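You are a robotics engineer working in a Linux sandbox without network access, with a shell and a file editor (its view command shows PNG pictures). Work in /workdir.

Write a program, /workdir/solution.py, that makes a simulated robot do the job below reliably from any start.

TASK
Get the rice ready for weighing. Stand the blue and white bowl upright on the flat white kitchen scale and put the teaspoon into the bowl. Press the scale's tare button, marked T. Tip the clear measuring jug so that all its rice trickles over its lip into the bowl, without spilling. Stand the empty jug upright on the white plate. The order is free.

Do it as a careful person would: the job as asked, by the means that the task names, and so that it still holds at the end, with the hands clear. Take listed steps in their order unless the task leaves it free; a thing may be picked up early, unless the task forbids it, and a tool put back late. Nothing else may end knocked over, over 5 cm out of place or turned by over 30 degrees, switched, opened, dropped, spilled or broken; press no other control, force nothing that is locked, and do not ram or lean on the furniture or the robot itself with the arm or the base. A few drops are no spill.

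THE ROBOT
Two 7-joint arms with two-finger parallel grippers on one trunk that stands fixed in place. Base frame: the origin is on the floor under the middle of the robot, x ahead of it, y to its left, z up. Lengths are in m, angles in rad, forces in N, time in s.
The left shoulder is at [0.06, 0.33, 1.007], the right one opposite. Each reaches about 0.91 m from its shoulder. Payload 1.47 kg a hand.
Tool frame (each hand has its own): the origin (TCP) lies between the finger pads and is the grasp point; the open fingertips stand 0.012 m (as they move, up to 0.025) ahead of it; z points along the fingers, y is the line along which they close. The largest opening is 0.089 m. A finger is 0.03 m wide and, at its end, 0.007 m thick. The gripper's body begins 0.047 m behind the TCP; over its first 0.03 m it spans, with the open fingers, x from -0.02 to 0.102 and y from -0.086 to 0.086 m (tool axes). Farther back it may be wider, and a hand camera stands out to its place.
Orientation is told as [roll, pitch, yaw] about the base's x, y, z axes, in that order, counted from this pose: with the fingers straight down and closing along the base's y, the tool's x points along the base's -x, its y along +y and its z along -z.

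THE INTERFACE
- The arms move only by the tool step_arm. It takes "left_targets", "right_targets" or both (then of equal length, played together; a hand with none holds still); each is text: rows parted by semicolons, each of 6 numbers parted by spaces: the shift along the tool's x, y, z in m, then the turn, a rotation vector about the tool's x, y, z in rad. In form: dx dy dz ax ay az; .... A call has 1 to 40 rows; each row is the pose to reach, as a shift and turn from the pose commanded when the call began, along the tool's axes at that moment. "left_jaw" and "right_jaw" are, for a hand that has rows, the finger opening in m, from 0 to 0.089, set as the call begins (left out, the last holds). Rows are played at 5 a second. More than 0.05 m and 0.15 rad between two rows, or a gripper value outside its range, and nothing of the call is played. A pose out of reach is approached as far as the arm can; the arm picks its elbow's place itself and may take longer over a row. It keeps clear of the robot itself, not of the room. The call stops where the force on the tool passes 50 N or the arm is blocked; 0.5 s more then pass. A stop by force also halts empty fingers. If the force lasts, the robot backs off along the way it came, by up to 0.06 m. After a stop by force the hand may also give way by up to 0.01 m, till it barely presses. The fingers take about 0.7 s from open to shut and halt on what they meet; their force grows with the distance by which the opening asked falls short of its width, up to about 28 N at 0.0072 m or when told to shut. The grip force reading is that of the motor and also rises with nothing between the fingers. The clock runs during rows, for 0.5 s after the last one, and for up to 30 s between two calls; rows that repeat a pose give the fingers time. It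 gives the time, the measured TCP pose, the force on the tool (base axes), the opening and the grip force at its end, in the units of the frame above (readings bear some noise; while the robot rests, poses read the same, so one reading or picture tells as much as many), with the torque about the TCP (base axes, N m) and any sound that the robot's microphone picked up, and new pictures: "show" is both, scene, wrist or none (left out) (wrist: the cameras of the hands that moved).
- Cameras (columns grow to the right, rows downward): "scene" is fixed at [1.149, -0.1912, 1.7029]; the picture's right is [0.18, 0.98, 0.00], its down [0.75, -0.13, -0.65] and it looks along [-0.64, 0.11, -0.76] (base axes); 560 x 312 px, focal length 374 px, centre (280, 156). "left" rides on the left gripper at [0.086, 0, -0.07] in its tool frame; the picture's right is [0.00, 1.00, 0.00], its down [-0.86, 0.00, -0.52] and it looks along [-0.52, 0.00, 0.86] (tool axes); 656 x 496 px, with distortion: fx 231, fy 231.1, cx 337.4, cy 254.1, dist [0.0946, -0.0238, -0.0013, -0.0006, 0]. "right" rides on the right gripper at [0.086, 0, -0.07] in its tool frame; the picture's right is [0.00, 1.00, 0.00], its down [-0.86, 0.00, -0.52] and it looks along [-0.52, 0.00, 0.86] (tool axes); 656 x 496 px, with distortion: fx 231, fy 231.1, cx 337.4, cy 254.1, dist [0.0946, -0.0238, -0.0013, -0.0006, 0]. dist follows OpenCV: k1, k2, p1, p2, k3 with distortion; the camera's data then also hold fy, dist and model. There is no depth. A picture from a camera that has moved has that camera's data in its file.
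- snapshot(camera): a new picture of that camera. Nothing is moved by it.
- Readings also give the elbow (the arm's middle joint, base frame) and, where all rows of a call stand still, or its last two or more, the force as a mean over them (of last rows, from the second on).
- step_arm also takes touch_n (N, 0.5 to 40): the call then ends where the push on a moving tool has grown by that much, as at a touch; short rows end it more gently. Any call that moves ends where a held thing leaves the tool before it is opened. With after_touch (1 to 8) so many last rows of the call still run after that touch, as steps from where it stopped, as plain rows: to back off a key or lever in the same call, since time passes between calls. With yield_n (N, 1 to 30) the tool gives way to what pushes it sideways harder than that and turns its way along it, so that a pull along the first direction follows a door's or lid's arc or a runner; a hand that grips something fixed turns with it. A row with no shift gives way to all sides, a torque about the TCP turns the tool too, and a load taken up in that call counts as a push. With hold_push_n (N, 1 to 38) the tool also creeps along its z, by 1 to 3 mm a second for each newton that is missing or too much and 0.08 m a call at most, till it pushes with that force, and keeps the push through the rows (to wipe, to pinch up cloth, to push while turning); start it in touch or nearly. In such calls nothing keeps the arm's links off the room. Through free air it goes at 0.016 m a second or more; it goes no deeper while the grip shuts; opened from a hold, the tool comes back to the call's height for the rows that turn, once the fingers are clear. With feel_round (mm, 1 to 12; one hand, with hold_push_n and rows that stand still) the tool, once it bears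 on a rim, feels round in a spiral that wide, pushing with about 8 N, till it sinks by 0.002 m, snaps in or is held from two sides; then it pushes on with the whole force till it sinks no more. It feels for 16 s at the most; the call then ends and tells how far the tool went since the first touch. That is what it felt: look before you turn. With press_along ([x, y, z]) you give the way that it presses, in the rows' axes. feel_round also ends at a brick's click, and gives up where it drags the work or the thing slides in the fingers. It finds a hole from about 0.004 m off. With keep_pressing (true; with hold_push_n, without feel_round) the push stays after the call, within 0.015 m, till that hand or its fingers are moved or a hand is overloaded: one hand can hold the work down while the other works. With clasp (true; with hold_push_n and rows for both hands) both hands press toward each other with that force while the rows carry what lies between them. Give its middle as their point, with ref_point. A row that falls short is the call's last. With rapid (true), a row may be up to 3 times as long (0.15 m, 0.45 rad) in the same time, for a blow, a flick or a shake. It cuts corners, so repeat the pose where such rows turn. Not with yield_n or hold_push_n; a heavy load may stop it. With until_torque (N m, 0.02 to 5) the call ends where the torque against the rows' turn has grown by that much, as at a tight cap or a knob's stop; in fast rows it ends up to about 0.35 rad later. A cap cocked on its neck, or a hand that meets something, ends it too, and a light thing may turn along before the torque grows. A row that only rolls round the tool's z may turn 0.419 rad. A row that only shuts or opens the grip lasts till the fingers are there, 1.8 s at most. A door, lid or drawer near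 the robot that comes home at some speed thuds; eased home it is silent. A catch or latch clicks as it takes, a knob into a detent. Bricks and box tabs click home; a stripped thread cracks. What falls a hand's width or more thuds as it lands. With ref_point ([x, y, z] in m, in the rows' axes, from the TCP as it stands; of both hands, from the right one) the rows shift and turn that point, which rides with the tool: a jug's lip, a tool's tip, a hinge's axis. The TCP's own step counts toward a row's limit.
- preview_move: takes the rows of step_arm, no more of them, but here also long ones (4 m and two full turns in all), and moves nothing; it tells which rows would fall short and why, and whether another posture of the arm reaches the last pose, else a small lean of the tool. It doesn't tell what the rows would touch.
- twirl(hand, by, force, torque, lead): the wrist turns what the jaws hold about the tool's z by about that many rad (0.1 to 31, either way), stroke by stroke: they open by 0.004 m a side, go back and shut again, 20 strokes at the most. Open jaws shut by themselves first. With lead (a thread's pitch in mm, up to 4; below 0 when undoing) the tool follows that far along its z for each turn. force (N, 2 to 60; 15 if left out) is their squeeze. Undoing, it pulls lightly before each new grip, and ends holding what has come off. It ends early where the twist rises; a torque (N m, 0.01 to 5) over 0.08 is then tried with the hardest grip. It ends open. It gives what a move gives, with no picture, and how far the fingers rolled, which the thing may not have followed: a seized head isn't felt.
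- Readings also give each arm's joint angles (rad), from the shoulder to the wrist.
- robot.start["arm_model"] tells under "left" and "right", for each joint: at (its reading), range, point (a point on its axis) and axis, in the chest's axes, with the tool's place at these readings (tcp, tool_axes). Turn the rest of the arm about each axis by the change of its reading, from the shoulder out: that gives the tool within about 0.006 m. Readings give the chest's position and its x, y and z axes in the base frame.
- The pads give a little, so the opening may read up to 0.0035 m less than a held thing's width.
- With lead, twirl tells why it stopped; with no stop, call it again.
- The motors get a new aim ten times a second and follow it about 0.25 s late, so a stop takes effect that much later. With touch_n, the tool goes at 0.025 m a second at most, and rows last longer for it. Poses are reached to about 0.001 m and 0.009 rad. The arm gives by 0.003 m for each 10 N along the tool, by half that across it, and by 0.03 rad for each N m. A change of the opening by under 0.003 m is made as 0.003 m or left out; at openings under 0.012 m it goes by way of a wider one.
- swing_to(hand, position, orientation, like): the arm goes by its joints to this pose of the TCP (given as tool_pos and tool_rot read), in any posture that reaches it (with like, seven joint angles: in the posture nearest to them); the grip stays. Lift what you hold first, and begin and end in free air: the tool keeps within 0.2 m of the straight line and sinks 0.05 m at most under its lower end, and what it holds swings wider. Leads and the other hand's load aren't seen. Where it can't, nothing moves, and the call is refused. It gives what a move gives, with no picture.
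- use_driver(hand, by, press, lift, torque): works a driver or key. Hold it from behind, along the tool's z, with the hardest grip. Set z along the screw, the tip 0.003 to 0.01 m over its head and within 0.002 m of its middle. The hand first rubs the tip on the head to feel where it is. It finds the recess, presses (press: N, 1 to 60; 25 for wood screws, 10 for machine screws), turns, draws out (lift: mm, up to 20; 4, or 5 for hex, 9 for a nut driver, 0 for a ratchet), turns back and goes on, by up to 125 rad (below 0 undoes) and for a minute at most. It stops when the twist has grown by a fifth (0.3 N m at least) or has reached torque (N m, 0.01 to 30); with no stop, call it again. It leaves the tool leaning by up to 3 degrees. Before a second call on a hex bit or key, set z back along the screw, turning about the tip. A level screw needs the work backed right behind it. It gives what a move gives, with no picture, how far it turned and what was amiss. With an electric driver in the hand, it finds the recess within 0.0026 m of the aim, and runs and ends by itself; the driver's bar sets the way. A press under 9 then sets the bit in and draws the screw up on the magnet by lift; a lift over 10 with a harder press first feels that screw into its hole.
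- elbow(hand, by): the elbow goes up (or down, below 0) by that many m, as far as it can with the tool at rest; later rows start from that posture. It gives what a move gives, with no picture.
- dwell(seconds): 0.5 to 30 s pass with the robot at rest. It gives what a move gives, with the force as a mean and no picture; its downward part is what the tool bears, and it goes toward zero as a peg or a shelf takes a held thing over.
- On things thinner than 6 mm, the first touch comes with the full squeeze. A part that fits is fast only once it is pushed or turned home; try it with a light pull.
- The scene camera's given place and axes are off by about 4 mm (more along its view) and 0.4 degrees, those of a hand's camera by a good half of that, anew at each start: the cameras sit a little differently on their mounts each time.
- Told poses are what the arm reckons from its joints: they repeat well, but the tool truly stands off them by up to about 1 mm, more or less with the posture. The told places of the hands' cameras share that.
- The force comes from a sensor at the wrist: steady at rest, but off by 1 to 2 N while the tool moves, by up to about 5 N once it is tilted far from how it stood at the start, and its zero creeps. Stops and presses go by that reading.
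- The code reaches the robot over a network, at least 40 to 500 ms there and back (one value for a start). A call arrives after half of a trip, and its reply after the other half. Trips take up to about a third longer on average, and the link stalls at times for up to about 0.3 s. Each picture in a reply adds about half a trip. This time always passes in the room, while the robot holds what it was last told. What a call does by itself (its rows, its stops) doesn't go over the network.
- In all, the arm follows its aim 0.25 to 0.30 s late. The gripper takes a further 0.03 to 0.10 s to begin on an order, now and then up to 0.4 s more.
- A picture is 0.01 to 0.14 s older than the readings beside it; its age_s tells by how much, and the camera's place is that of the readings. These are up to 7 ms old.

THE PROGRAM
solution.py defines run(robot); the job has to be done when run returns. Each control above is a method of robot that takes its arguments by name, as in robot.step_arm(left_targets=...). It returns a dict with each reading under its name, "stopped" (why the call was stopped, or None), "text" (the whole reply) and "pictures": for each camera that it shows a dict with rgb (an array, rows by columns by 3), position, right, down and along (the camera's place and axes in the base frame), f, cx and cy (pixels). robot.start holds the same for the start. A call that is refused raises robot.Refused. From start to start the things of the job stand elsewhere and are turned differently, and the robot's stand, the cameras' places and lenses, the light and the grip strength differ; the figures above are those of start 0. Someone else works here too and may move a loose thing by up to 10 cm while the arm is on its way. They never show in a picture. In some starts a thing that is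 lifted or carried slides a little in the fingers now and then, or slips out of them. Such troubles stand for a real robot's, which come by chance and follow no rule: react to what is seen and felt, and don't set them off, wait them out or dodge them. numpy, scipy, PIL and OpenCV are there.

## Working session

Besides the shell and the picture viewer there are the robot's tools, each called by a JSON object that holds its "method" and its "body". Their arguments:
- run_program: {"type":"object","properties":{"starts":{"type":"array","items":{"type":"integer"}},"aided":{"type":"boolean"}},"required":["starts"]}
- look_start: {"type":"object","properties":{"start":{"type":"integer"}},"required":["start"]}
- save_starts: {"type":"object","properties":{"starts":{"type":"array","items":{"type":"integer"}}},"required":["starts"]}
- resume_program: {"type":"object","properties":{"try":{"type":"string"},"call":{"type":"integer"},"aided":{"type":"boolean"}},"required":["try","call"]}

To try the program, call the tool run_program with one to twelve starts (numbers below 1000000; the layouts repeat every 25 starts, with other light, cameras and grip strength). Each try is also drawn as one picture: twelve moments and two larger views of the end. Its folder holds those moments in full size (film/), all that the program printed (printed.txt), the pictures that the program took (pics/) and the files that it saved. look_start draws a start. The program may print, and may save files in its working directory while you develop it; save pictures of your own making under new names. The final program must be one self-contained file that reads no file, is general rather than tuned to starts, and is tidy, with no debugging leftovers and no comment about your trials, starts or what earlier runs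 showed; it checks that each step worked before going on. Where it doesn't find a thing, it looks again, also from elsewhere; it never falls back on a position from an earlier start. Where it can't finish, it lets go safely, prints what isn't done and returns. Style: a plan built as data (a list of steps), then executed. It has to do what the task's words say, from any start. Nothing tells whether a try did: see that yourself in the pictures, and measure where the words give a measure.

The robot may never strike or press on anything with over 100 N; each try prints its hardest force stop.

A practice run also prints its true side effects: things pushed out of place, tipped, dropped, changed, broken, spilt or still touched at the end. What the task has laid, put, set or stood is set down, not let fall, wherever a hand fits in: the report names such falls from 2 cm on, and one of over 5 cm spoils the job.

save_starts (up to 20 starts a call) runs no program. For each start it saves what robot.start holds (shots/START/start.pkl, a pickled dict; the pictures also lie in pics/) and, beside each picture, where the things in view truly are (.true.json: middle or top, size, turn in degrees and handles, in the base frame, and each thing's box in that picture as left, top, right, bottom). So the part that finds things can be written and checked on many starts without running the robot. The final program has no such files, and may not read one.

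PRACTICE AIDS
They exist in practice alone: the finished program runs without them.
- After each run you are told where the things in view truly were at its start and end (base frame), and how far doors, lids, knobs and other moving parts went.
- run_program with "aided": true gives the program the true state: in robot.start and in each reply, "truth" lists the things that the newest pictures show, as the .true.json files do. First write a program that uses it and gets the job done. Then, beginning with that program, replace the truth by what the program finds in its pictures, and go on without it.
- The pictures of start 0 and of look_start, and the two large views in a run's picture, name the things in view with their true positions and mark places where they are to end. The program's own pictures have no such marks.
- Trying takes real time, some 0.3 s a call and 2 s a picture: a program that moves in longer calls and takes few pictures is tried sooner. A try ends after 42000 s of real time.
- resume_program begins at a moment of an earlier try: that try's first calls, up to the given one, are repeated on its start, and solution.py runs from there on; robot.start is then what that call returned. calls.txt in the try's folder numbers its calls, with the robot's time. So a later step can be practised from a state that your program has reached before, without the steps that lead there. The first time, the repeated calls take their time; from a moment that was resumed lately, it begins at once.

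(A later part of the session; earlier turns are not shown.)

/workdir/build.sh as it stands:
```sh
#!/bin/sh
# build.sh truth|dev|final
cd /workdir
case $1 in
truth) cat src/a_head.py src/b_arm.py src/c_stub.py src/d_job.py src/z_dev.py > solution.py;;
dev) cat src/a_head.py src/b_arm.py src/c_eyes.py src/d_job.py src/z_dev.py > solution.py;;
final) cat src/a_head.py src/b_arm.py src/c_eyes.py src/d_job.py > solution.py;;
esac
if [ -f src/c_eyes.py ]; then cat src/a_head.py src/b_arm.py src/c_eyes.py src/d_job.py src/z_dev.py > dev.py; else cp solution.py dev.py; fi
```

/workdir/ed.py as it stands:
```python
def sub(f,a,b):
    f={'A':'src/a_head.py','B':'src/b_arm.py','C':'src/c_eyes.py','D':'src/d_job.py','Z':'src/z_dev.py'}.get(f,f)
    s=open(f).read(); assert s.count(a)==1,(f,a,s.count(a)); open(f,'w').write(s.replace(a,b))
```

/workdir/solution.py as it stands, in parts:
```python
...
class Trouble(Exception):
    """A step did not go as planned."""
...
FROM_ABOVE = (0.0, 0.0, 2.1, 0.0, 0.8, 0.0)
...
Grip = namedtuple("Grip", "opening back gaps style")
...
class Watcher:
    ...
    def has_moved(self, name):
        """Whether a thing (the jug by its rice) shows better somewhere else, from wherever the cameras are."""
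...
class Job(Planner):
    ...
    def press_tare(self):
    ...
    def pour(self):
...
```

{"method": "run_program", "body": {"starts": [112,113,114,115,116,117,118,119,120,121,122,123], "aided": true}}

```text
start 112: the program ran to its end; ended at 198 s after 132 calls; force stops 0; side effects: none; picture: runs/021_start112/film.png
truly, at the start (base frame, m): cereal bowl middle [0.46, 0.42, 0.794], turned -123.0 degrees; kitchen scale pan top [0.602, 0.02, 0.778], turned 90.0 degrees; teaspoon middle [0.437, -0.126, 0.767], turned -82.0 degrees; kitchen scale tare button middle [0.706, 0.075, 0.779], slid to -0.0 (shut 0.0, open 0.002); measuring jug middle [0.64, -0.186, 0.832], turned -146.0 degrees; side plate middle [0.545, -0.436, 0.77], turned -73.0 degrees
truly, at the end (base frame, m): cereal bowl middle [0.605, 0.018, 0.812], turned -164.0 degrees; kitchen scale pan top [0.602, 0.02, 0.778], turned 90.0 degrees; teaspoon middle [0.617, -0.005, 0.824], turned 119.0 degrees; kitchen scale tare button middle [0.706, 0.075, 0.779], slid to -0.0 (shut 0.0, open 0.002); measuring jug middle [0.534, -0.431, 0.839], turned 149.0 degrees; side plate middle [0.545, -0.436, 0.77], turned -73.0 degrees
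truly, parts that move: kitchen scale tare button slides from 0 (shut) to 2 (open) mm: -0 at the start, -0 to 1.8 on the way, -0 at the end

start 113: the program ran to its end; ended at 191 s after 128 calls; force stops 0; side effects: none; picture: runs/021_start113/film.png
truly, at the start (base frame, m): cereal bowl middle [0.616, 0.318, 0.794], turned -99.0 degrees; kitchen scale pan top [0.652, 0.12, 0.778], turned 90.0 degrees; teaspoon middle [0.442, 0.002, 0.767], turned 113.0 degrees; kitchen scale tare button middle [0.756, 0.175, 0.779], slid to -0.0 (shut 0.0, open 0.002); measuring jug middle [0.609, -0.068, 0.832], turned 168.0 degrees; side plate middle [0.615, -0.332, 0.77], turned 20.0 degrees
truly, at the end (base frame, m): cereal bowl middle [0.655, 0.119, 0.812], turned -117.0 degrees; kitchen scale pan top [0.652, 0.12, 0.778], turned 90.0 degrees; teaspoon middle [0.673, 0.101, 0.824], turned 135.0 degrees; kitchen scale tare button middle [0.756, 0.175, 0.779], slid to -0.0 (shut 0.0, open 0.002); measuring jug middle [0.606, -0.331, 0.839], turned 149.0 degrees; side plate middle [0.615, -0.332, 0.77], turned 20.0 degrees
truly, parts that move: kitchen scale tare button slides from 0 (shut) to 2 (open) mm: -0 at the start, -0 to 1.9 on the way, -0 at the end

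start 114: the program ran to its end; ended at 261 s after 149 calls; force stops 0; side effects: none; picture: runs/021_start114/film.png
truly, at the start (base frame, m): cereal bowl middle [0.5, 0.434, 0.794], turned -44.0 degrees; kitchen scale pan top [0.652, 0.02, 0.778], turned 90.0 degrees; teaspoon middle [0.447, -0.216, 0.767], turned -78.0 degrees; kitchen scale tare button middle [0.756, 0.075, 0.779], slid to -0.0 (shut 0.0, open 0.002); measuring jug middle [0.694, -0.184, 0.832], turned 12.0 degrees; side plate middle [0.672, -0.405, 0.77], turned 4.0 degrees
truly, at the end (base frame, m): cereal bowl middle [0.654, 0.018, 0.812], turned -83.0 degrees; kitchen scale pan top [0.652, 0.02, 0.778], turned 90.0 degrees; teaspoon middle [0.672, -0.001, 0.825], turned 135.0 degrees; kitchen scale tare button middle [0.756, 0.075, 0.779], slid to -0.0 (shut 0.0, open 0.002); measuring jug middle [0.658, -0.397, 0.839], turned 147.0 degrees; side plate middle [0.672, -0.405, 0.77], turned 4.0 degrees
truly, parts that move: kitchen scale tare button slides from 0 (shut) to 2 (open) mm: -0 at the start, -0 to 2 on the way, -0 at the end

start 115: the program ran to its end; ended at 215 s after 129 calls; force stops 0; side effects: none; picture: runs/021_start115/film.png
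truly, at the start (base frame, m): cereal bowl middle [0.608, 0.419, 0.794], turned 14.0 degrees; kitchen scale pan top [0.652, 0.07, 0.778], turned 90.0 degrees; teaspoon middle [0.471, -0.077, 0.767], turned 36.0 degrees; kitchen scale tare button middle [0.756, 0.125, 0.779], slid to -0.0 (shut 0.0, open 0.002); measuring jug middle [0.653, -0.13, 0.832], turned 150.0 degrees; side plate middle [0.536, -0.377, 0.77], turned -171.0 degrees; kitchen scale middle [0.67, 0.07, 0.769], turned 90.0 degrees
truly, at the end (base frame, m): cereal bowl middle [0.654, 0.068, 0.812], turned -20.0 degrees; kitchen scale pan top [0.652, 0.07, 0.778], turned 90.0 degrees; teaspoon middle [0.673, 0.05, 0.825], turned 135.0 degrees; kitchen scale tare button middle [0.756, 0.125, 0.779], slid to -0.0 (shut 0.0, open 0.002); measuring jug middle [0.523, -0.374, 0.839], turned 150.0 degrees; side plate middle [0.536, -0.377, 0.77], turned -171.0 degrees
truly, parts that move: kitchen scale tare button slides from 0 (shut) to 2 (open) mm: -0 at the start, -0 to 1.9 on the way, -0 at the end

start 116: the program ran to its end; ended at 223 s after 130 calls; force stops 0; side effects: none; picture: runs/021_start116/film.png
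truly, at the start (base frame, m): cereal bowl middle [0.628, 0.501, 0.794], turned -108.0 degrees; kitchen scale pan top [0.702, 0.12, 0.778], turned 90.0 degrees; teaspoon middle [0.523, 0.267, 0.767], turned -46.0 degrees; kitchen scale tare button middle [0.806, 0.175, 0.779], slid to -0.0 (shut 0.0, open 0.002); measuring jug middle [0.6, -0.045, 0.832], turned 179.0 degrees; side plate middle [0.649, -0.294, 0.77], turned -9.0 degrees
truly, at the end (base frame, m): cereal bowl middle [0.703, 0.12, 0.812], turned -146.0 degrees; kitchen scale pan top [0.702, 0.12, 0.778], turned 90.0 degrees; teaspoon middle [0.721, 0.101, 0.824], turned 135.0 degrees; kitchen scale tare button middle [0.806, 0.175, 0.779], slid to -0.0 (shut 0.0, open 0.002); measuring jug middle [0.636, -0.294, 0.839], turned 152.0 degrees; side plate middle [0.649, -0.294, 0.77], turned -9.0 degrees
truly, parts that move: kitchen scale tare button slides from 0 (shut) to 2 (open) mm: -0 at the start, -0 to 2 on the way, -0 at the end

start 117: the program ran to its end; ended at 206 s after 129 calls; force stops 0; side effects: none; picture: runs/021_start117/film.png
truly, at the start (base frame, m): cereal bowl middle [0.463, 0.379, 0.794], turned -93.0 degrees; kitchen scale pan top [0.652, 0.07, 0.778], turned 90.0 degrees; teaspoon middle [0.464, 0.154, 0.767], turned 22.0 degrees; kitchen scale tare button middle [0.756, 0.125, 0.779], slid to -0.0 (shut 0.0, open 0.002); measuring jug middle [0.594, -0.176, 0.832], turned 174.0 degrees; side plate middle [0.625, -0.371, 0.77], turned -82.0 degrees
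truly, at the end (base frame, m): cereal bowl middle [0.652, 0.067, 0.812], turned -124.0 degrees; kitchen scale pan top [0.652, 0.07, 0.778], turned 90.0 degrees; teaspoon middle [0.67, 0.049, 0.824], turned 134.0 degrees; kitchen scale tare button middle [0.756, 0.125, 0.779], slid to -0.0 (shut 0.0, open 0.002); measuring jug middle [0.61, -0.363, 0.839], turned 150.0 degrees; side plate middle [0.625, -0.371, 0.77], turned -82.0 degrees
truly, parts that move: kitchen scale tare button slides from 0 (shut) to 2 (open) mm: -0 at the start, -0 to 2 on the way, -0 at the end

start 118: the program ran to its end; ended at 276 s after 147 calls; force stops 0; side effects: none; picture: runs/021_start118/film.png
truly, at the start (base frame, m): cereal bowl middle [0.426, 0.366, 0.794], turned -173.0 degrees; kitchen scale pan top [0.602, 0.12, 0.778], turned 90.0 degrees; teaspoon middle [0.423, 0.132, 0.767], turned 177.0 degrees; kitchen scale tare button middle [0.706, 0.175, 0.779], slid to -0.0 (shut 0.0, open 0.002); measuring jug middle [0.52, -0.071, 0.832], turned 12.0 degrees; side plate middle [0.54, -0.304, 0.77], turned 16.0 degrees
truly, at the end (base frame, m): cereal bowl middle [0.602, 0.118, 0.812], turned 159.0 degrees; kitchen scale pan top [0.602, 0.12, 0.778], turned 90.0 degrees; teaspoon middle [0.628, 0.117, 0.824], turned 179.0 degrees; kitchen scale tare button middle [0.706, 0.175, 0.779], slid to -0.0 (shut 0.0, open 0.002); measuring jug middle [0.527, -0.299, 0.839], turned 160.0 degrees; side plate middle [0.54, -0.304, 0.77], turned 16.0 degrees
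truly, parts that move: kitchen scale tare button slides from 0 (shut) to 2 (open) mm: -0 at the start, -0 to 2 on the way, -0 at the end

start 119: the program ran to its end; ended at 227 s after 129 calls; force stops 0; side effects: none; picture: runs/021_start119/film.png
truly, at the start (base frame, m): cereal bowl middle [0.585, 0.478, 0.794], turned 81.0 degrees; kitchen scale pan top [0.702, 0.12, 0.778], turned 90.0 degrees; teaspoon middle [0.522, 0.09, 0.767], turned 71.0 degrees; kitchen scale tare button middle [0.806, 0.175, 0.779], slid to -0.0 (shut 0.0, open 0.002); measuring jug middle [0.708, -0.072, 0.832], turned -164.0 degrees; side plate middle [0.685, -0.315, 0.77], turned -66.0 degrees
truly, at the end (base frame, m): cereal bowl middle [0.703, 0.118, 0.812], turned 47.0 degrees; kitchen scale pan top [0.702, 0.12, 0.778], turned 90.0 degrees; teaspoon middle [0.72, 0.099, 0.824], turned 135.0 degrees; kitchen scale tare button middle [0.806, 0.175, 0.779], slid to -0.0 (shut 0.0, open 0.002); measuring jug middle [0.671, -0.31, 0.839], turned 150.0 degrees; side plate middle [0.685, -0.315, 0.77], turned -66.0 degrees
truly, parts that move: kitchen scale tare button slides from 0 (shut) to 2 (open) mm: -0 at the start, -0 to 1.5 on the way, -0 at the end

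start 120: the program ran to its end; ended at 251 s after 147 calls; force stops 0; side effects: none; picture: runs/021_start120/film.png
truly, at the start (base frame, m): cereal bowl middle [0.552, 0.535, 0.794], turned 109.0 degrees; kitchen scale pan top [0.652, 0.12, 0.778], turned 90.0 degrees; teaspoon middle [0.512, 0.283, 0.767], turned 154.0 degrees; kitchen scale tare button middle [0.756, 0.175, 0.779], slid to -0.0 (shut 0.0, open 0.002); measuring jug middle [0.49, -0.111, 0.832], turned -7.0 degrees; side plate middle [0.65, -0.3, 0.77], turned -180.0 degrees
truly, at the end (base frame, m): cereal bowl middle [0.654, 0.119, 0.812], turned 66.0 degrees; kitchen scale pan top [0.652, 0.12, 0.778], turned 90.0 degrees; teaspoon middle [0.667, 0.097, 0.824], turned 120.0 degrees; kitchen scale tare button middle [0.756, 0.175, 0.779], slid to -0.0 (shut 0.0, open 0.002); measuring jug middle [0.634, -0.298, 0.839], turned 151.0 degrees; side plate middle [0.65, -0.3, 0.77], turned -180.0 degrees
truly, parts that move: kitchen scale tare button slides from 0 (shut) to 2 (open) mm: -0 at the start, -0 to 1.7 on the way, -0 at the end

start 121: the program ran to its end; ended at 262 s after 130 calls; force stops 0; side effects: none; picture: runs/021_start121/film.png
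truly, at the start (base frame, m): cereal bowl middle [0.556, 0.329, 0.794], turned 122.0 degrees; kitchen scale pan top [0.652, 0.12, 0.778], turned 90.0 degrees; teaspoon middle [0.473, -0.033, 0.767], turned -93.0 degrees; kitchen scale tare button middle [0.756, 0.175, 0.779], slid to -0.0 (shut 0.0, open 0.002); measuring jug middle [0.635, -0.1, 0.832], turned 180.0 degrees; side plate middle [0.571, -0.313, 0.77], turned 123.0 degrees; kitchen scale middle [0.67, 0.12, 0.769], turned 90.0 degrees
truly, at the end (base frame, m): cereal bowl middle [0.655, 0.117, 0.812], turned 102.0 degrees; kitchen scale pan top [0.652, 0.12, 0.778], turned 90.0 degrees; teaspoon middle [0.668, 0.095, 0.824], turned 120.0 degrees; kitchen scale tare button middle [0.756, 0.175, 0.779], slid to -0.0 (shut 0.0, open 0.002); measuring jug middle [0.558, -0.308, 0.839], turned 150.0 degrees; side plate middle [0.571, -0.313, 0.77], turned 123.0 degrees
truly, parts that move: kitchen scale tare button slides from 0 (shut) to 2 (open) mm: -0 at the start, -0 to 2 on the way, -0 at the end

start 122: the program ran to its end; ended at 230 s after 133 calls; force stops 0; side effects: none; picture: runs/021_start122/film.png
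truly, at the start (base frame, m): cereal bowl middle [0.533, 0.327, 0.794], turned 19.0 degrees; kitchen scale pan top [0.652, 0.07, 0.778], turned 90.0 degrees; teaspoon middle [0.48, -0.155, 0.767], turned -114.0 degrees; kitchen scale tare button middle [0.756, 0.125, 0.779], slid to -0.0 (shut 0.0, open 0.002); measuring jug middle [0.635, -0.15, 0.832], turned 180.0 degrees; side plate middle [0.657, -0.367, 0.77], turned 111.0 degrees
truly, at the end (base frame, m): cereal bowl middle [0.652, 0.068, 0.812], turned 2.0 degrees; kitchen scale pan top [0.652, 0.07, 0.778], turned 90.0 degrees; teaspoon middle [0.665, 0.045, 0.824], turned 120.0 degrees; kitchen scale tare button middle [0.756, 0.125, 0.779], slid to -0.0 (shut 0.0, open 0.002); measuring jug middle [0.642, -0.365, 0.839], turned 149.0 degrees; side plate middle [0.657, -0.367, 0.77], turned 111.0 degrees
truly, parts that move: kitchen scale tare button slides from 0 (shut) to 2 (open) mm: -0 at the start, -0 to 2 on the way, -0 at the end

start 123: the program ran to its end; ended at 201 s after 128 calls; force stops 0; side effects: none; picture: runs/021_start123/film.png
truly, at the start (base frame, m): cereal bowl middle [0.537, 0.333, 0.794], turned 172.0 degrees; kitchen scale pan top [0.602, 0.07, 0.778], turned 90.0 degrees; teaspoon middle [0.439, 0.016, 0.767], turned -94.0 degrees; kitchen scale tare button middle [0.706, 0.125, 0.779], slid to -0.0 (shut 0.0, open 0.002); measuring jug middle [0.495, -0.135, 0.832], turned -176.0 degrees; side plate middle [0.608, -0.374, 0.77], turned 14.0 degrees
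truly, at the end (base frame, m): cereal bowl middle [0.604, 0.07, 0.812], turned 148.0 degrees; kitchen scale pan top [0.602, 0.07, 0.778], turned 90.0 degrees; teaspoon middle [0.616, 0.048, 0.824], turned 120.0 degrees; kitchen scale tare button middle [0.706, 0.125, 0.779], slid to -0.0 (shut 0.0, open 0.002); measuring jug middle [0.595, -0.367, 0.839], turned 149.0 degrees; side plate middle [0.608, -0.374, 0.77], turned 14.0 degrees
truly, parts that move: kitchen scale tare button slides from 0 (shut) to 2 (open) mm: -0 at the start, -0 to 1.9 on the way, -0 at the end
```

```bash
cd /workdir; for r in runs/008_* runs/012_* runs/015_* runs/017_* runs/021_*; do grep -E 'turn_jug/(take/set_jaw|carry)' $r/trace.txt | head -2 | sed -E 's/.* f\[[^,]*,[^,]*, ([-0-9.]*)\].* g([-0-9.]+) q.*/fz \1 g\2/' | tr '\n' ' ' | sed "s|^|$(basename $r) |;s|$|\n|"; done; for r in runs/012_* runs/015_* runs/021_*; do grep -E 'take_jug/take/set_jaw|pour/bring/carry' $r/trace.txt | head -2 | sed -E 's/.* f\[[^,]*,[^,]*, ([-0-9.]*)\].* g([-0-9.]+) q.*/\1 g\2/' | tr '\n' ' '; echo -n '| '; done
```

```text
008_start11 fz 0.7 g0.0056 fz -3.5 g0.0056 
008_start14 fz -0.2 g0.006 fz -4.4 g0.006 
008_start18 fz -0.1 g0.0048 fz -4.4 g0.0048 
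008_start4 fz 0.3 g0.0053 fz -4.0 g0.0053 
008_start5 fz 1.5 g0.0047 fz -4.4 g0.0047 
008_start9 fz 0.1 g0.006 fz -3.9 g0.006 
012_start10 fz 0.0 g0.0053 fz -4.3 g0.0053 
012_start11 fz 1.1 g0.0053 fz -3.9 g0.0053 
012_start20 fz 0.1 g0.0048 fz -4.9 g0.0048 
012_start6 fz 0.6 g0.0053 fz -4.1 g0.0053 
015_start24 fz -0.1 g0.0064 fz -4.2 g0.0064 
015_start28 fz 0.8 g0.0055 fz -4.3 g0.0055 
015_start29 fz 0.3 g0.0047 fz -3.8 g0.0047 
015_start30 fz -0.1 g0.0052 fz -4.5 g0.0052 
015_start31 fz 0.3 g0.0048 fz -4.5 g0.0048 
015_start34 fz 1.0 g0.0057 fz -3.5 g0.0061 
015_start35 fz 0.9 g0.0048 fz -3.8 g0.0048 
015_start36 fz 0.2 g0.005 fz -4.5 g0.005 
015_start37 fz 0.1 g0.0048 fz -3.7 g0.0048 
017_start1403 fz 0.5 g0.0056 fz -4.0 g0.0056 
017_start1706 fz 0.6 g0.0053 fz -4.4 g0.0053 
017_start2009 fz 0.3 g0.0056 fz -3.9 g0.0056 
017_start2110 fz 0.4 g0.0047 fz -4.5 g0.0047 
021_start114 fz 1.2 g0.0065 fz -4.1 g0.0065 
021_start118 fz 1.3 g0.0048 fz -3.8 g0.0048 
021_start120 fz 0.8 g0.0048 fz -4.0 g0.0048 
-0.1 g0.0096 -4.0 g0.0096 | -3.0 g0.0095 -7.4 g0.0095 | -0.7 g0.0096 -4.9 g0.0096 | 0.4 g0.0096 -4.1 g0.0096 | -0.9 g0.0097 -5.0 g0.0097 | 0.1 g0.01 -3.9 g0.01 | -0.3 g0.0099 -4.2 g0.0099 | -0.3 g0.0095 -4.5 g0.01 | | -0.4 g0.0096 -4.8 g0.0096 | 0.1 g0.0097 -3.9 g0.0097 | 0.4 g0.0097 -3.8 g0.0097 | 0.0 g0.0096 -4.2 g0.0096 | -1.9 g0.0097 -6.1 g0.0097 | -0.2 g0.0095 -4.1 g0.0095 | -1.0 g0.0096 -6.4 g0.0096 | 1.1 g0.0099 -3.9 g0.0099 | -1.7 g0.0101 -5.7 g0.0101 | 1.7 g0.0097 -3.3 g0.0097 | -0.1 g0.0097 -4.2 g0.0097 | -0.1 g0.0095 -4.2 g0.0095 | 0.2 g0.0096 -3.4 g0.0096 | -0.5 g0.0097 -5.1 g0.0097 | 0.4 g0.0097 -3.7 g0.0152 | 1.5 g0.01 -3.7 g0.01 | 1.0 g0.0096 -3.2 g0.0096 | -1.2 g0.0099 -5.4 g0.0099 | 0.1 g0.0096 -4.2 g0.0096 | -0.1 g0.0096 -4.2 g0.0096 | 2.1 g0.0096 -2.5 g0.0096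 | 1.3 g0.0095 -4.1 g0.0095 | -0.1 g0.0095 -4.1 g0.0095 | 0.4 g0.0096 -3.5 g0.0096 | -0.2 g0.0097 -4.3 g0.0097 | 0.6 g0.0096 -5.2 g0.0096 | 0.8 g0.0096 -3.6 g0.0096 | 
```

```bash
cd /workdir && python3 - <<'E'
from ed import sub
sub('D','JUG_RIM_GRIP = Grip(0.036, 0.07, (-0.001, 0.016), FROM_ABOVE)','JUG_RIM_GRIP = Grip(0.036, 0.07, (0.0015, 0.016), FROM_ABOVE)')
sub('D','''    def align_scene_camera(self):''','''    def check_place(self, name):
        if self.has_moved(name):
            raise Trouble(f"the {name} is no longer where it was seen")

    def align_scene_camera(self):''')
sub('D','''        if name != "jug" and self.jug_full and self.has_moved("jug"):
            raise Trouble("the jug is no longer where it was seen")
''','''        if name != "jug" and self.jug_full:
            self.check_place("jug")
''')
sub('D','''        if self.has_moved("bowl"):
            raise Trouble("the bowl is no longer where it was seen")
''','''        self.check_place("bowl")
''')
sub('D','''    def press_tare(self):
        way =''','''    def press_tare(self):
        """Press with the shut fingers, each time harder, till the button clicks."""
        self.check_place("scale")
        way =''')
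sub('D','''            if self.tared:
                break
''','''            if self.tared:
                break
            self.check_place("scale")
''')
sub('D','''    def pour(self):
''','''    def pour(self):
        """Tip the jug about its lip, slowly while the rice runs, and right it again."""
''')
E
./build.sh final; awk 'length>120' solution.py; sed -n '/^# -* the job/,$p' solution.py
```

```text
# ----------------------------------------------------------------- the job

class Job(Planner):
    """The steps of the job, and their checks."""

    def __init__(self, robot):
        super().__init__(robot)
        self.at_work = None    # the thing that a hand is at, and the way in which it handles it
        self.trail = []        # the poses through which that thing has been carried
        self.doubted = {}      # where things did not show as the hand came near
        self.spoon_laid = self.tared = self.rice_in_bowl = self.jug_stood = self.clear = False

    # Taking and setting down.

    def make_sure(self, name, arm, planned):
        """Look whether a thing still stands where the hand is bound for.

        Glare can hide it from here: a doubt no longer counts once a look from elsewhere has settled it.
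        """
        for _ in range(3):
            score, pose = self.close_match(name, self.view(arm))
            off, askew = difference(planned, pose)
            if score < FAINT or norm(off) > 0.012 or norm(askew) > 10 * DEG:
                if name in self.doubted and apart(self.doubted[name], planned) < 0.008:
                    return
                self.doubted[name] = planned
                raise Trouble(f"the {name} does not show where it was seen")
            if score < self.look(name).enough:
                return
            before, self.where[name] = self.where[name], pose
            if apart(before, pose) < 0.004:
                return

    def approach(self, name, way):
        """Bring the hand just short of a hold."""
        if way is None:
            raise Trouble(f"no hand can get at the {name}")
        arm, planned = way.arm, self.where[name]
        self.clear = False
        self.park(self.other(arm))
        arm.travel(self.way_in(name, way.grip, way.hold)[0], way.grip.style)
        if name != "jug" and self.jug_full:
            self.check_place("jug")
        self.make_sure(name, arm, planned)
        arm.move(self.way_in(name, way.grip, way.hold)[1], speed=0.12, jaw=way.grip.opening)
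        self.make_sure(name, arm, planned)

    def take(self, name, way):
        self.approach(name, way)
        arm, (_, short, there) = way.arm, self.way_in(name, way.grip, way.hold)
        self.at_work, self.trail = (name, way), [self.where[name]]
        if arm.feel(short, there, force=4.0) and norm(difference(arm.pose, there)[0]) > 0.004:
            raise Trouble(f"the fingers met something on their way to the {name}")
        arm.set_jaw(0.0)
        self.check_hold()

    def holding(self):
        if self.at_work is None:
            return False
        way = self.at_work[1]
        return way.grip.gaps[0] < way.arm.gap < way.grip.gaps[1]

    def check_hold(self):
        if not self.holding():
            raise Trouble(f"the {self.at_work[0]} is not in the fingers")

    def held_pose(self):
        way = self.at_work[1]
        return way.arm.pose @ inv(way.hold)

    def carry(self, *course, speed=0.12, spin=0.6):
        way = self.at_work[1]
        self.trail += course
        way.arm.move(*[pose @ way.hold for pose in course], speed=speed, spin=spin)
        self.check_hold()

    def bring(self, goal):
        """Carry the held thing, low over the table, till it is above a goal."""
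        name, way = self.at_work
        lifted, *course = self.route(name, way, self.held_pose(), goal)
        gap = way.arm.gap
        self.carry(lifted, speed=0.06)
        if way.arm.gap > gap + 0.003:
            raise Trouble(f"the {name} is slipping from the fingers")
        self.carry(*course)

    def lower(self, goal):
        """Lower the held thing till it bears on something."""
        name, way = self.at_work
        force, beyond = (2.5, 0.008) if name == "spoon" else (4.0, 0.025)
        if self.held_pose()[2, 3] > goal[2, 3] + 0.035:
            self.carry(raised(goal, 0.025))
        way.arm.feel(raised(goal, -beyond) @ way.hold, force=force)
        self.check_hold()
        self.where[name] = goal

    def let_go(self):
        (name, way), self.at_work = self.at_work, None
        arm = way.arm
        arm.set_jaw(way.grip.opening)
        back = -way.grip.back * arm.pose[:3, 2]
        if way.grip is JUG_HANDLE_GRIP:
            # Leave low and level, or a finger would hook the handle of a jug that has slid down.
            too_high = arm.pose[2, 3] - (self.where[name] @ way.hold)[2, 3]
            arm.feel(raised(arm.pose, -np.clip(too_high, 0.002, 0.045)), force=4.0)
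            back[2] = 0
        arm.move(shift(*back) @ arm.pose, speed=0.08)

    def set_on(self, base, goal):
        """Set the held thing down on another; follow that one if it is moved meanwhile."""
        for _ in range(3):
            aimed_at = self.where[base]
            self.bring(goal)
            if not self.has_moved(base):
                self.lower(goal)
                if not self.has_moved(base):
                    return self.let_go()
            goal = shift(*difference(aimed_at, self.where[base])[0]) @ goal
        raise Trouble(f"the {base} does not stay in its place")

    def put_back(self):
        """Retrace the held thing's trail, and set it down where it was taken."""
        gaps = [np.sum(norm(difference(self.held_pose(), pose), axis=1) * (1, 0.1)) for pose in self.trail]
        origin, *passed = self.trail[:np.argmin(gaps) + 1]
        if passed:
            self.carry(*passed[::-1], spin=0.4)
        self.lower(origin)
        self.let_go()

    def recover(self):
        """Free the hands safely after trouble."""
        if self.holding():
            self.put_back()
        elif self.at_work:
            self.where[self.at_work[0]] = shift(*self.held_pose()[:2, 3], TABLE)
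            self.let_go()

    # The steps.

    def survey(self):
        sights = self.overview()
        for name in ("scale", "plate", "bowl", "rice"):
            if not self.see(name, *sights):
                self.search(name)
        self.see("spoon", *sights)
        self.align_scene_camera()
        self.where["jug"] = self.where["rice"]

    def move_bowl(self):
        self.locate("scale")
        self.locate("bowl")
        if not self.bowl_on_scale():
            way = self.choose("bowl", self.bowl_ways())
            self.take("bowl", way)
            self.set_on("scale", way.course[0])
            self.tared &= not self.jug_full

    def move_spoon(self):
        on_table = "spoon" in self.where and apart(self.where["spoon"], self.where["bowl"]) > BOWL_RADIUS
        if not (on_table and self.see_again("spoon", [self.view_from_above(self.where["spoon"])])):
            self.look_into_bowl()
            if self.spoon_laid:
                return
            self.search("spoon")
        way = self.choose("spoon", self.spoon_ways())
        self.take("spoon", way)
        self.set_on("bowl", way.course[0])

    def press_tare(self):
        """Press with the shut fingers, each time harder, till the button clicks."""
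        self.check_place("scale")
        way = self.choose("scale", self.button_ways())
        self.approach("scale", way)
        arm, there = way.arm, self.where["scale"] @ way.hold
        arm.move(raised(there, 0.012), speed=0.08)
        for force in (8, 16, 28, 40):
            arm.feel(raised(there, -0.004 - 0.0003 * force), force=force)
            self.tared = "click" in arm.readings["text"]
            arm.move(raised(there, 0.012), speed=0.08)
            if self.tared:
                break
            self.check_place("scale")

    def turn_jug(self):
        way = self.choose("jug", self.turning_ways())
        self.take("jug", way)
        self.carry(way.course[0], speed=0.04)
        self.carry(*way.course[1:-1], spin=0.5)
        self.lower(way.course[-1])
        self.let_go()

    def take_jug(self):
        """Grip the jug by its handle, having turned it first if the handle is out of reach."""
        self.locate_jug()
        way = self.choose("jug", self.pour_ways())
        if way is None:
            self.turn_jug()
            self.locate_jug()
            way = self.choose("jug", self.pour_ways())
        self.take("jug", way)
        return way

    def pour(self):
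        """Tip the jug about its lip, slowly while the rice runs, and right it again."""
        way = self.at_work[1] if self.holding() else self.take_jug()
        self.bring(way.course[0])
        self.carry(way.course[0])
        self.check_place("bowl")
        beside_bowl = len(self.trail)
        self.carry(*way.course[1:FLOW_BEGINS + 1], spin=0.35)
        self.carry(*way.course[FLOW_BEGINS + 1:FLOW_ENDS + 1], spin=0.06)
        self.carry(*way.course[FLOW_ENDS + 1:], spin=0.12)
        way.arm.wait(1.5)
        self.jug_full = False
        self.carry(*way.course[-2::-1], spin=0.5)
        del self.trail[beside_bowl:]

    def move_jug(self):
        held = self.at_work[1] if self.holding() else self.take_jug()
        self.has_moved("plate")
        way = self.choose("jug", self.plate_ways(held), in_hand=True)
        if way is None:
            raise Trouble("the plate is out of reach")
        self.set_on("plate", way.course[0])

    def withdraw(self):
        sights = self.overview()
        for name in ("bowl", "plate"):
            if not self.see_again(name, *sights):
                self.locate(name)
        self.clear = True

    # The looks that follow them.

    def look_at_bowl(self):
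        self.locate("bowl")

    def look_into_bowl(self):
        view = self.view_from_above(self.where["bowl"])
        if not self.see_again("bowl", [view]):
            self.search("bowl")
            view = self.view_from_above(self.where["bowl"])
        if not self.jug_full:
            self.rice_in_bowl = self.shows_rice(view, self.where["bowl"])
        elif (bearing := spoon_bearing(view, self.where["bowl"])) is not None:
            self.spoon_laid, self.where["spoon"] = True, spoon_in(self.where["bowl"], bearing)

    def look_at_rice(self):
        self.jug_full = self.shows_rice(self.view(self.right), self.held_pose())
        self.rice_in_bowl = self.shows_rice(self.view(self.left), self.where["bowl"])

    def look_at_jug(self):
        """The jug stands upright if its rim shows where it then would."""
        views = [self.view_from_above(shift(y=y) @ self.where["jug"], self.right) for y in (0.05, -0.05)]
        rim = LOOKS["jug"]._replace(edges=JUG_EDGES[:1], turns=False)
        if not self.see("jug", views, spans=around(self.where["jug"], 0.02), look=rim):
            self.locate_jug()
        self.jug_stood = True

    # The checks.

    def all_found(self):
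        return "jug" in self.where

    def bowl_on_scale(self):
        return self.all_found() and apart(self.where["bowl"], self.where["scale"] @ shift(*PAN)) < 0.02

    def jug_on_plate(self):
        return self.jug_stood and apart(self.where["jug"], self.where["plate"]) < 0.02


Step = namedtuple("Step", "task actions done")
PLAN = [
    Step("find the things", [Job.survey, Job.locate_jug], Job.all_found),
    Step("stand the bowl on the scale", [Job.move_bowl, Job.look_at_bowl], Job.bowl_on_scale),
    Step("put the teaspoon into the bowl", [Job.move_spoon, Job.look_into_bowl], lambda job: job.spoon_laid),
    Step("press the tare button", [Job.press_tare], lambda job: job.tared),
    Step("pour the rice into the bowl", [Job.pour, Job.look_at_rice], lambda job: not job.jug_full),
    Step("stand the jug on the plate", [Job.move_jug, Job.look_at_jug], Job.jug_on_plate),
    Step("see that the rice lies in the bowl", [Job.look_into_bowl], lambda job: job.rice_in_bowl),
    Step("take the hands clear", [Job.withdraw], lambda job: job.clear),
]
ATTEMPTS = 8


def attempt(job, task, actions):
    """Carry out actions; tell whether that went without trouble."""
    try:
        for action in actions:
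            action(job)
    except Trouble as trouble:
        print(f"{task}: {trouble}")
        return False
    return True


def run(robot):
    job, attempts = Job(robot), Counter()
    while True:
        step = next((step for step in PLAN if not step.done(job)), None)
        if step is None or attempts[step.task] == ATTEMPTS:
            break
        attempts[step.task] += 1
        if not attempt(job, step.task, step.actions):
            attempt(job, "free the hands", [Job.recover])
    if not job.clear:
        attempt(job, "free the hands", [Job.recover, Job.overview])
    for step in PLAN:
        if not step.done(job):
            print("Not done:", step.task)
```

```bash
cd /workdir && ./build.sh final && cp solution.py final_v2.py && wc -l solution.py && ls runs && python3 -c "import ast;ast.parse(open('solution.py').read())"
```

```text
1159 solution.py
003_start2
004_start8
005_start27
006_start10
006_start16
006_start3
006_start7
007_start0
007_start1
007_start4
007_start5
008_start0
008_start11
008_start12
008_start13
008_start14
008_start15
008_start17
008_start18
008_start4
008_start5
008_start6
008_start9
009_start0
010_start0
011_start0
012_start0
012_start10
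012_start11
012_start19
012_start20
012_start21
012_start22
012_start23
012_start24
012_start6
012_start7
012_start8
013_start20
014_start20
015_start24
015_start26
015_start28
015_start29
015_start30
015_start31
015_start32
015_start33
015_start34
015_start35
015_start36
015_start37
016_start1100
016_start1201
016_start1302
016_start1403
016_start1504
016_start1605
016_start1706
016_start1807
016_start1908
016_start2009
016_start2110
016_start2211
017_start1403
017_start1706
017_start2009
017_start2110
018_start1706
018_start2009
018_start2110
018_start35
019_start2009
020_start2009
021_start112
021_start113
021_start114
021_start115
021_start116
021_start117
021_start118
021_start119
021_start120
021_start121
021_start122
021_start123
```

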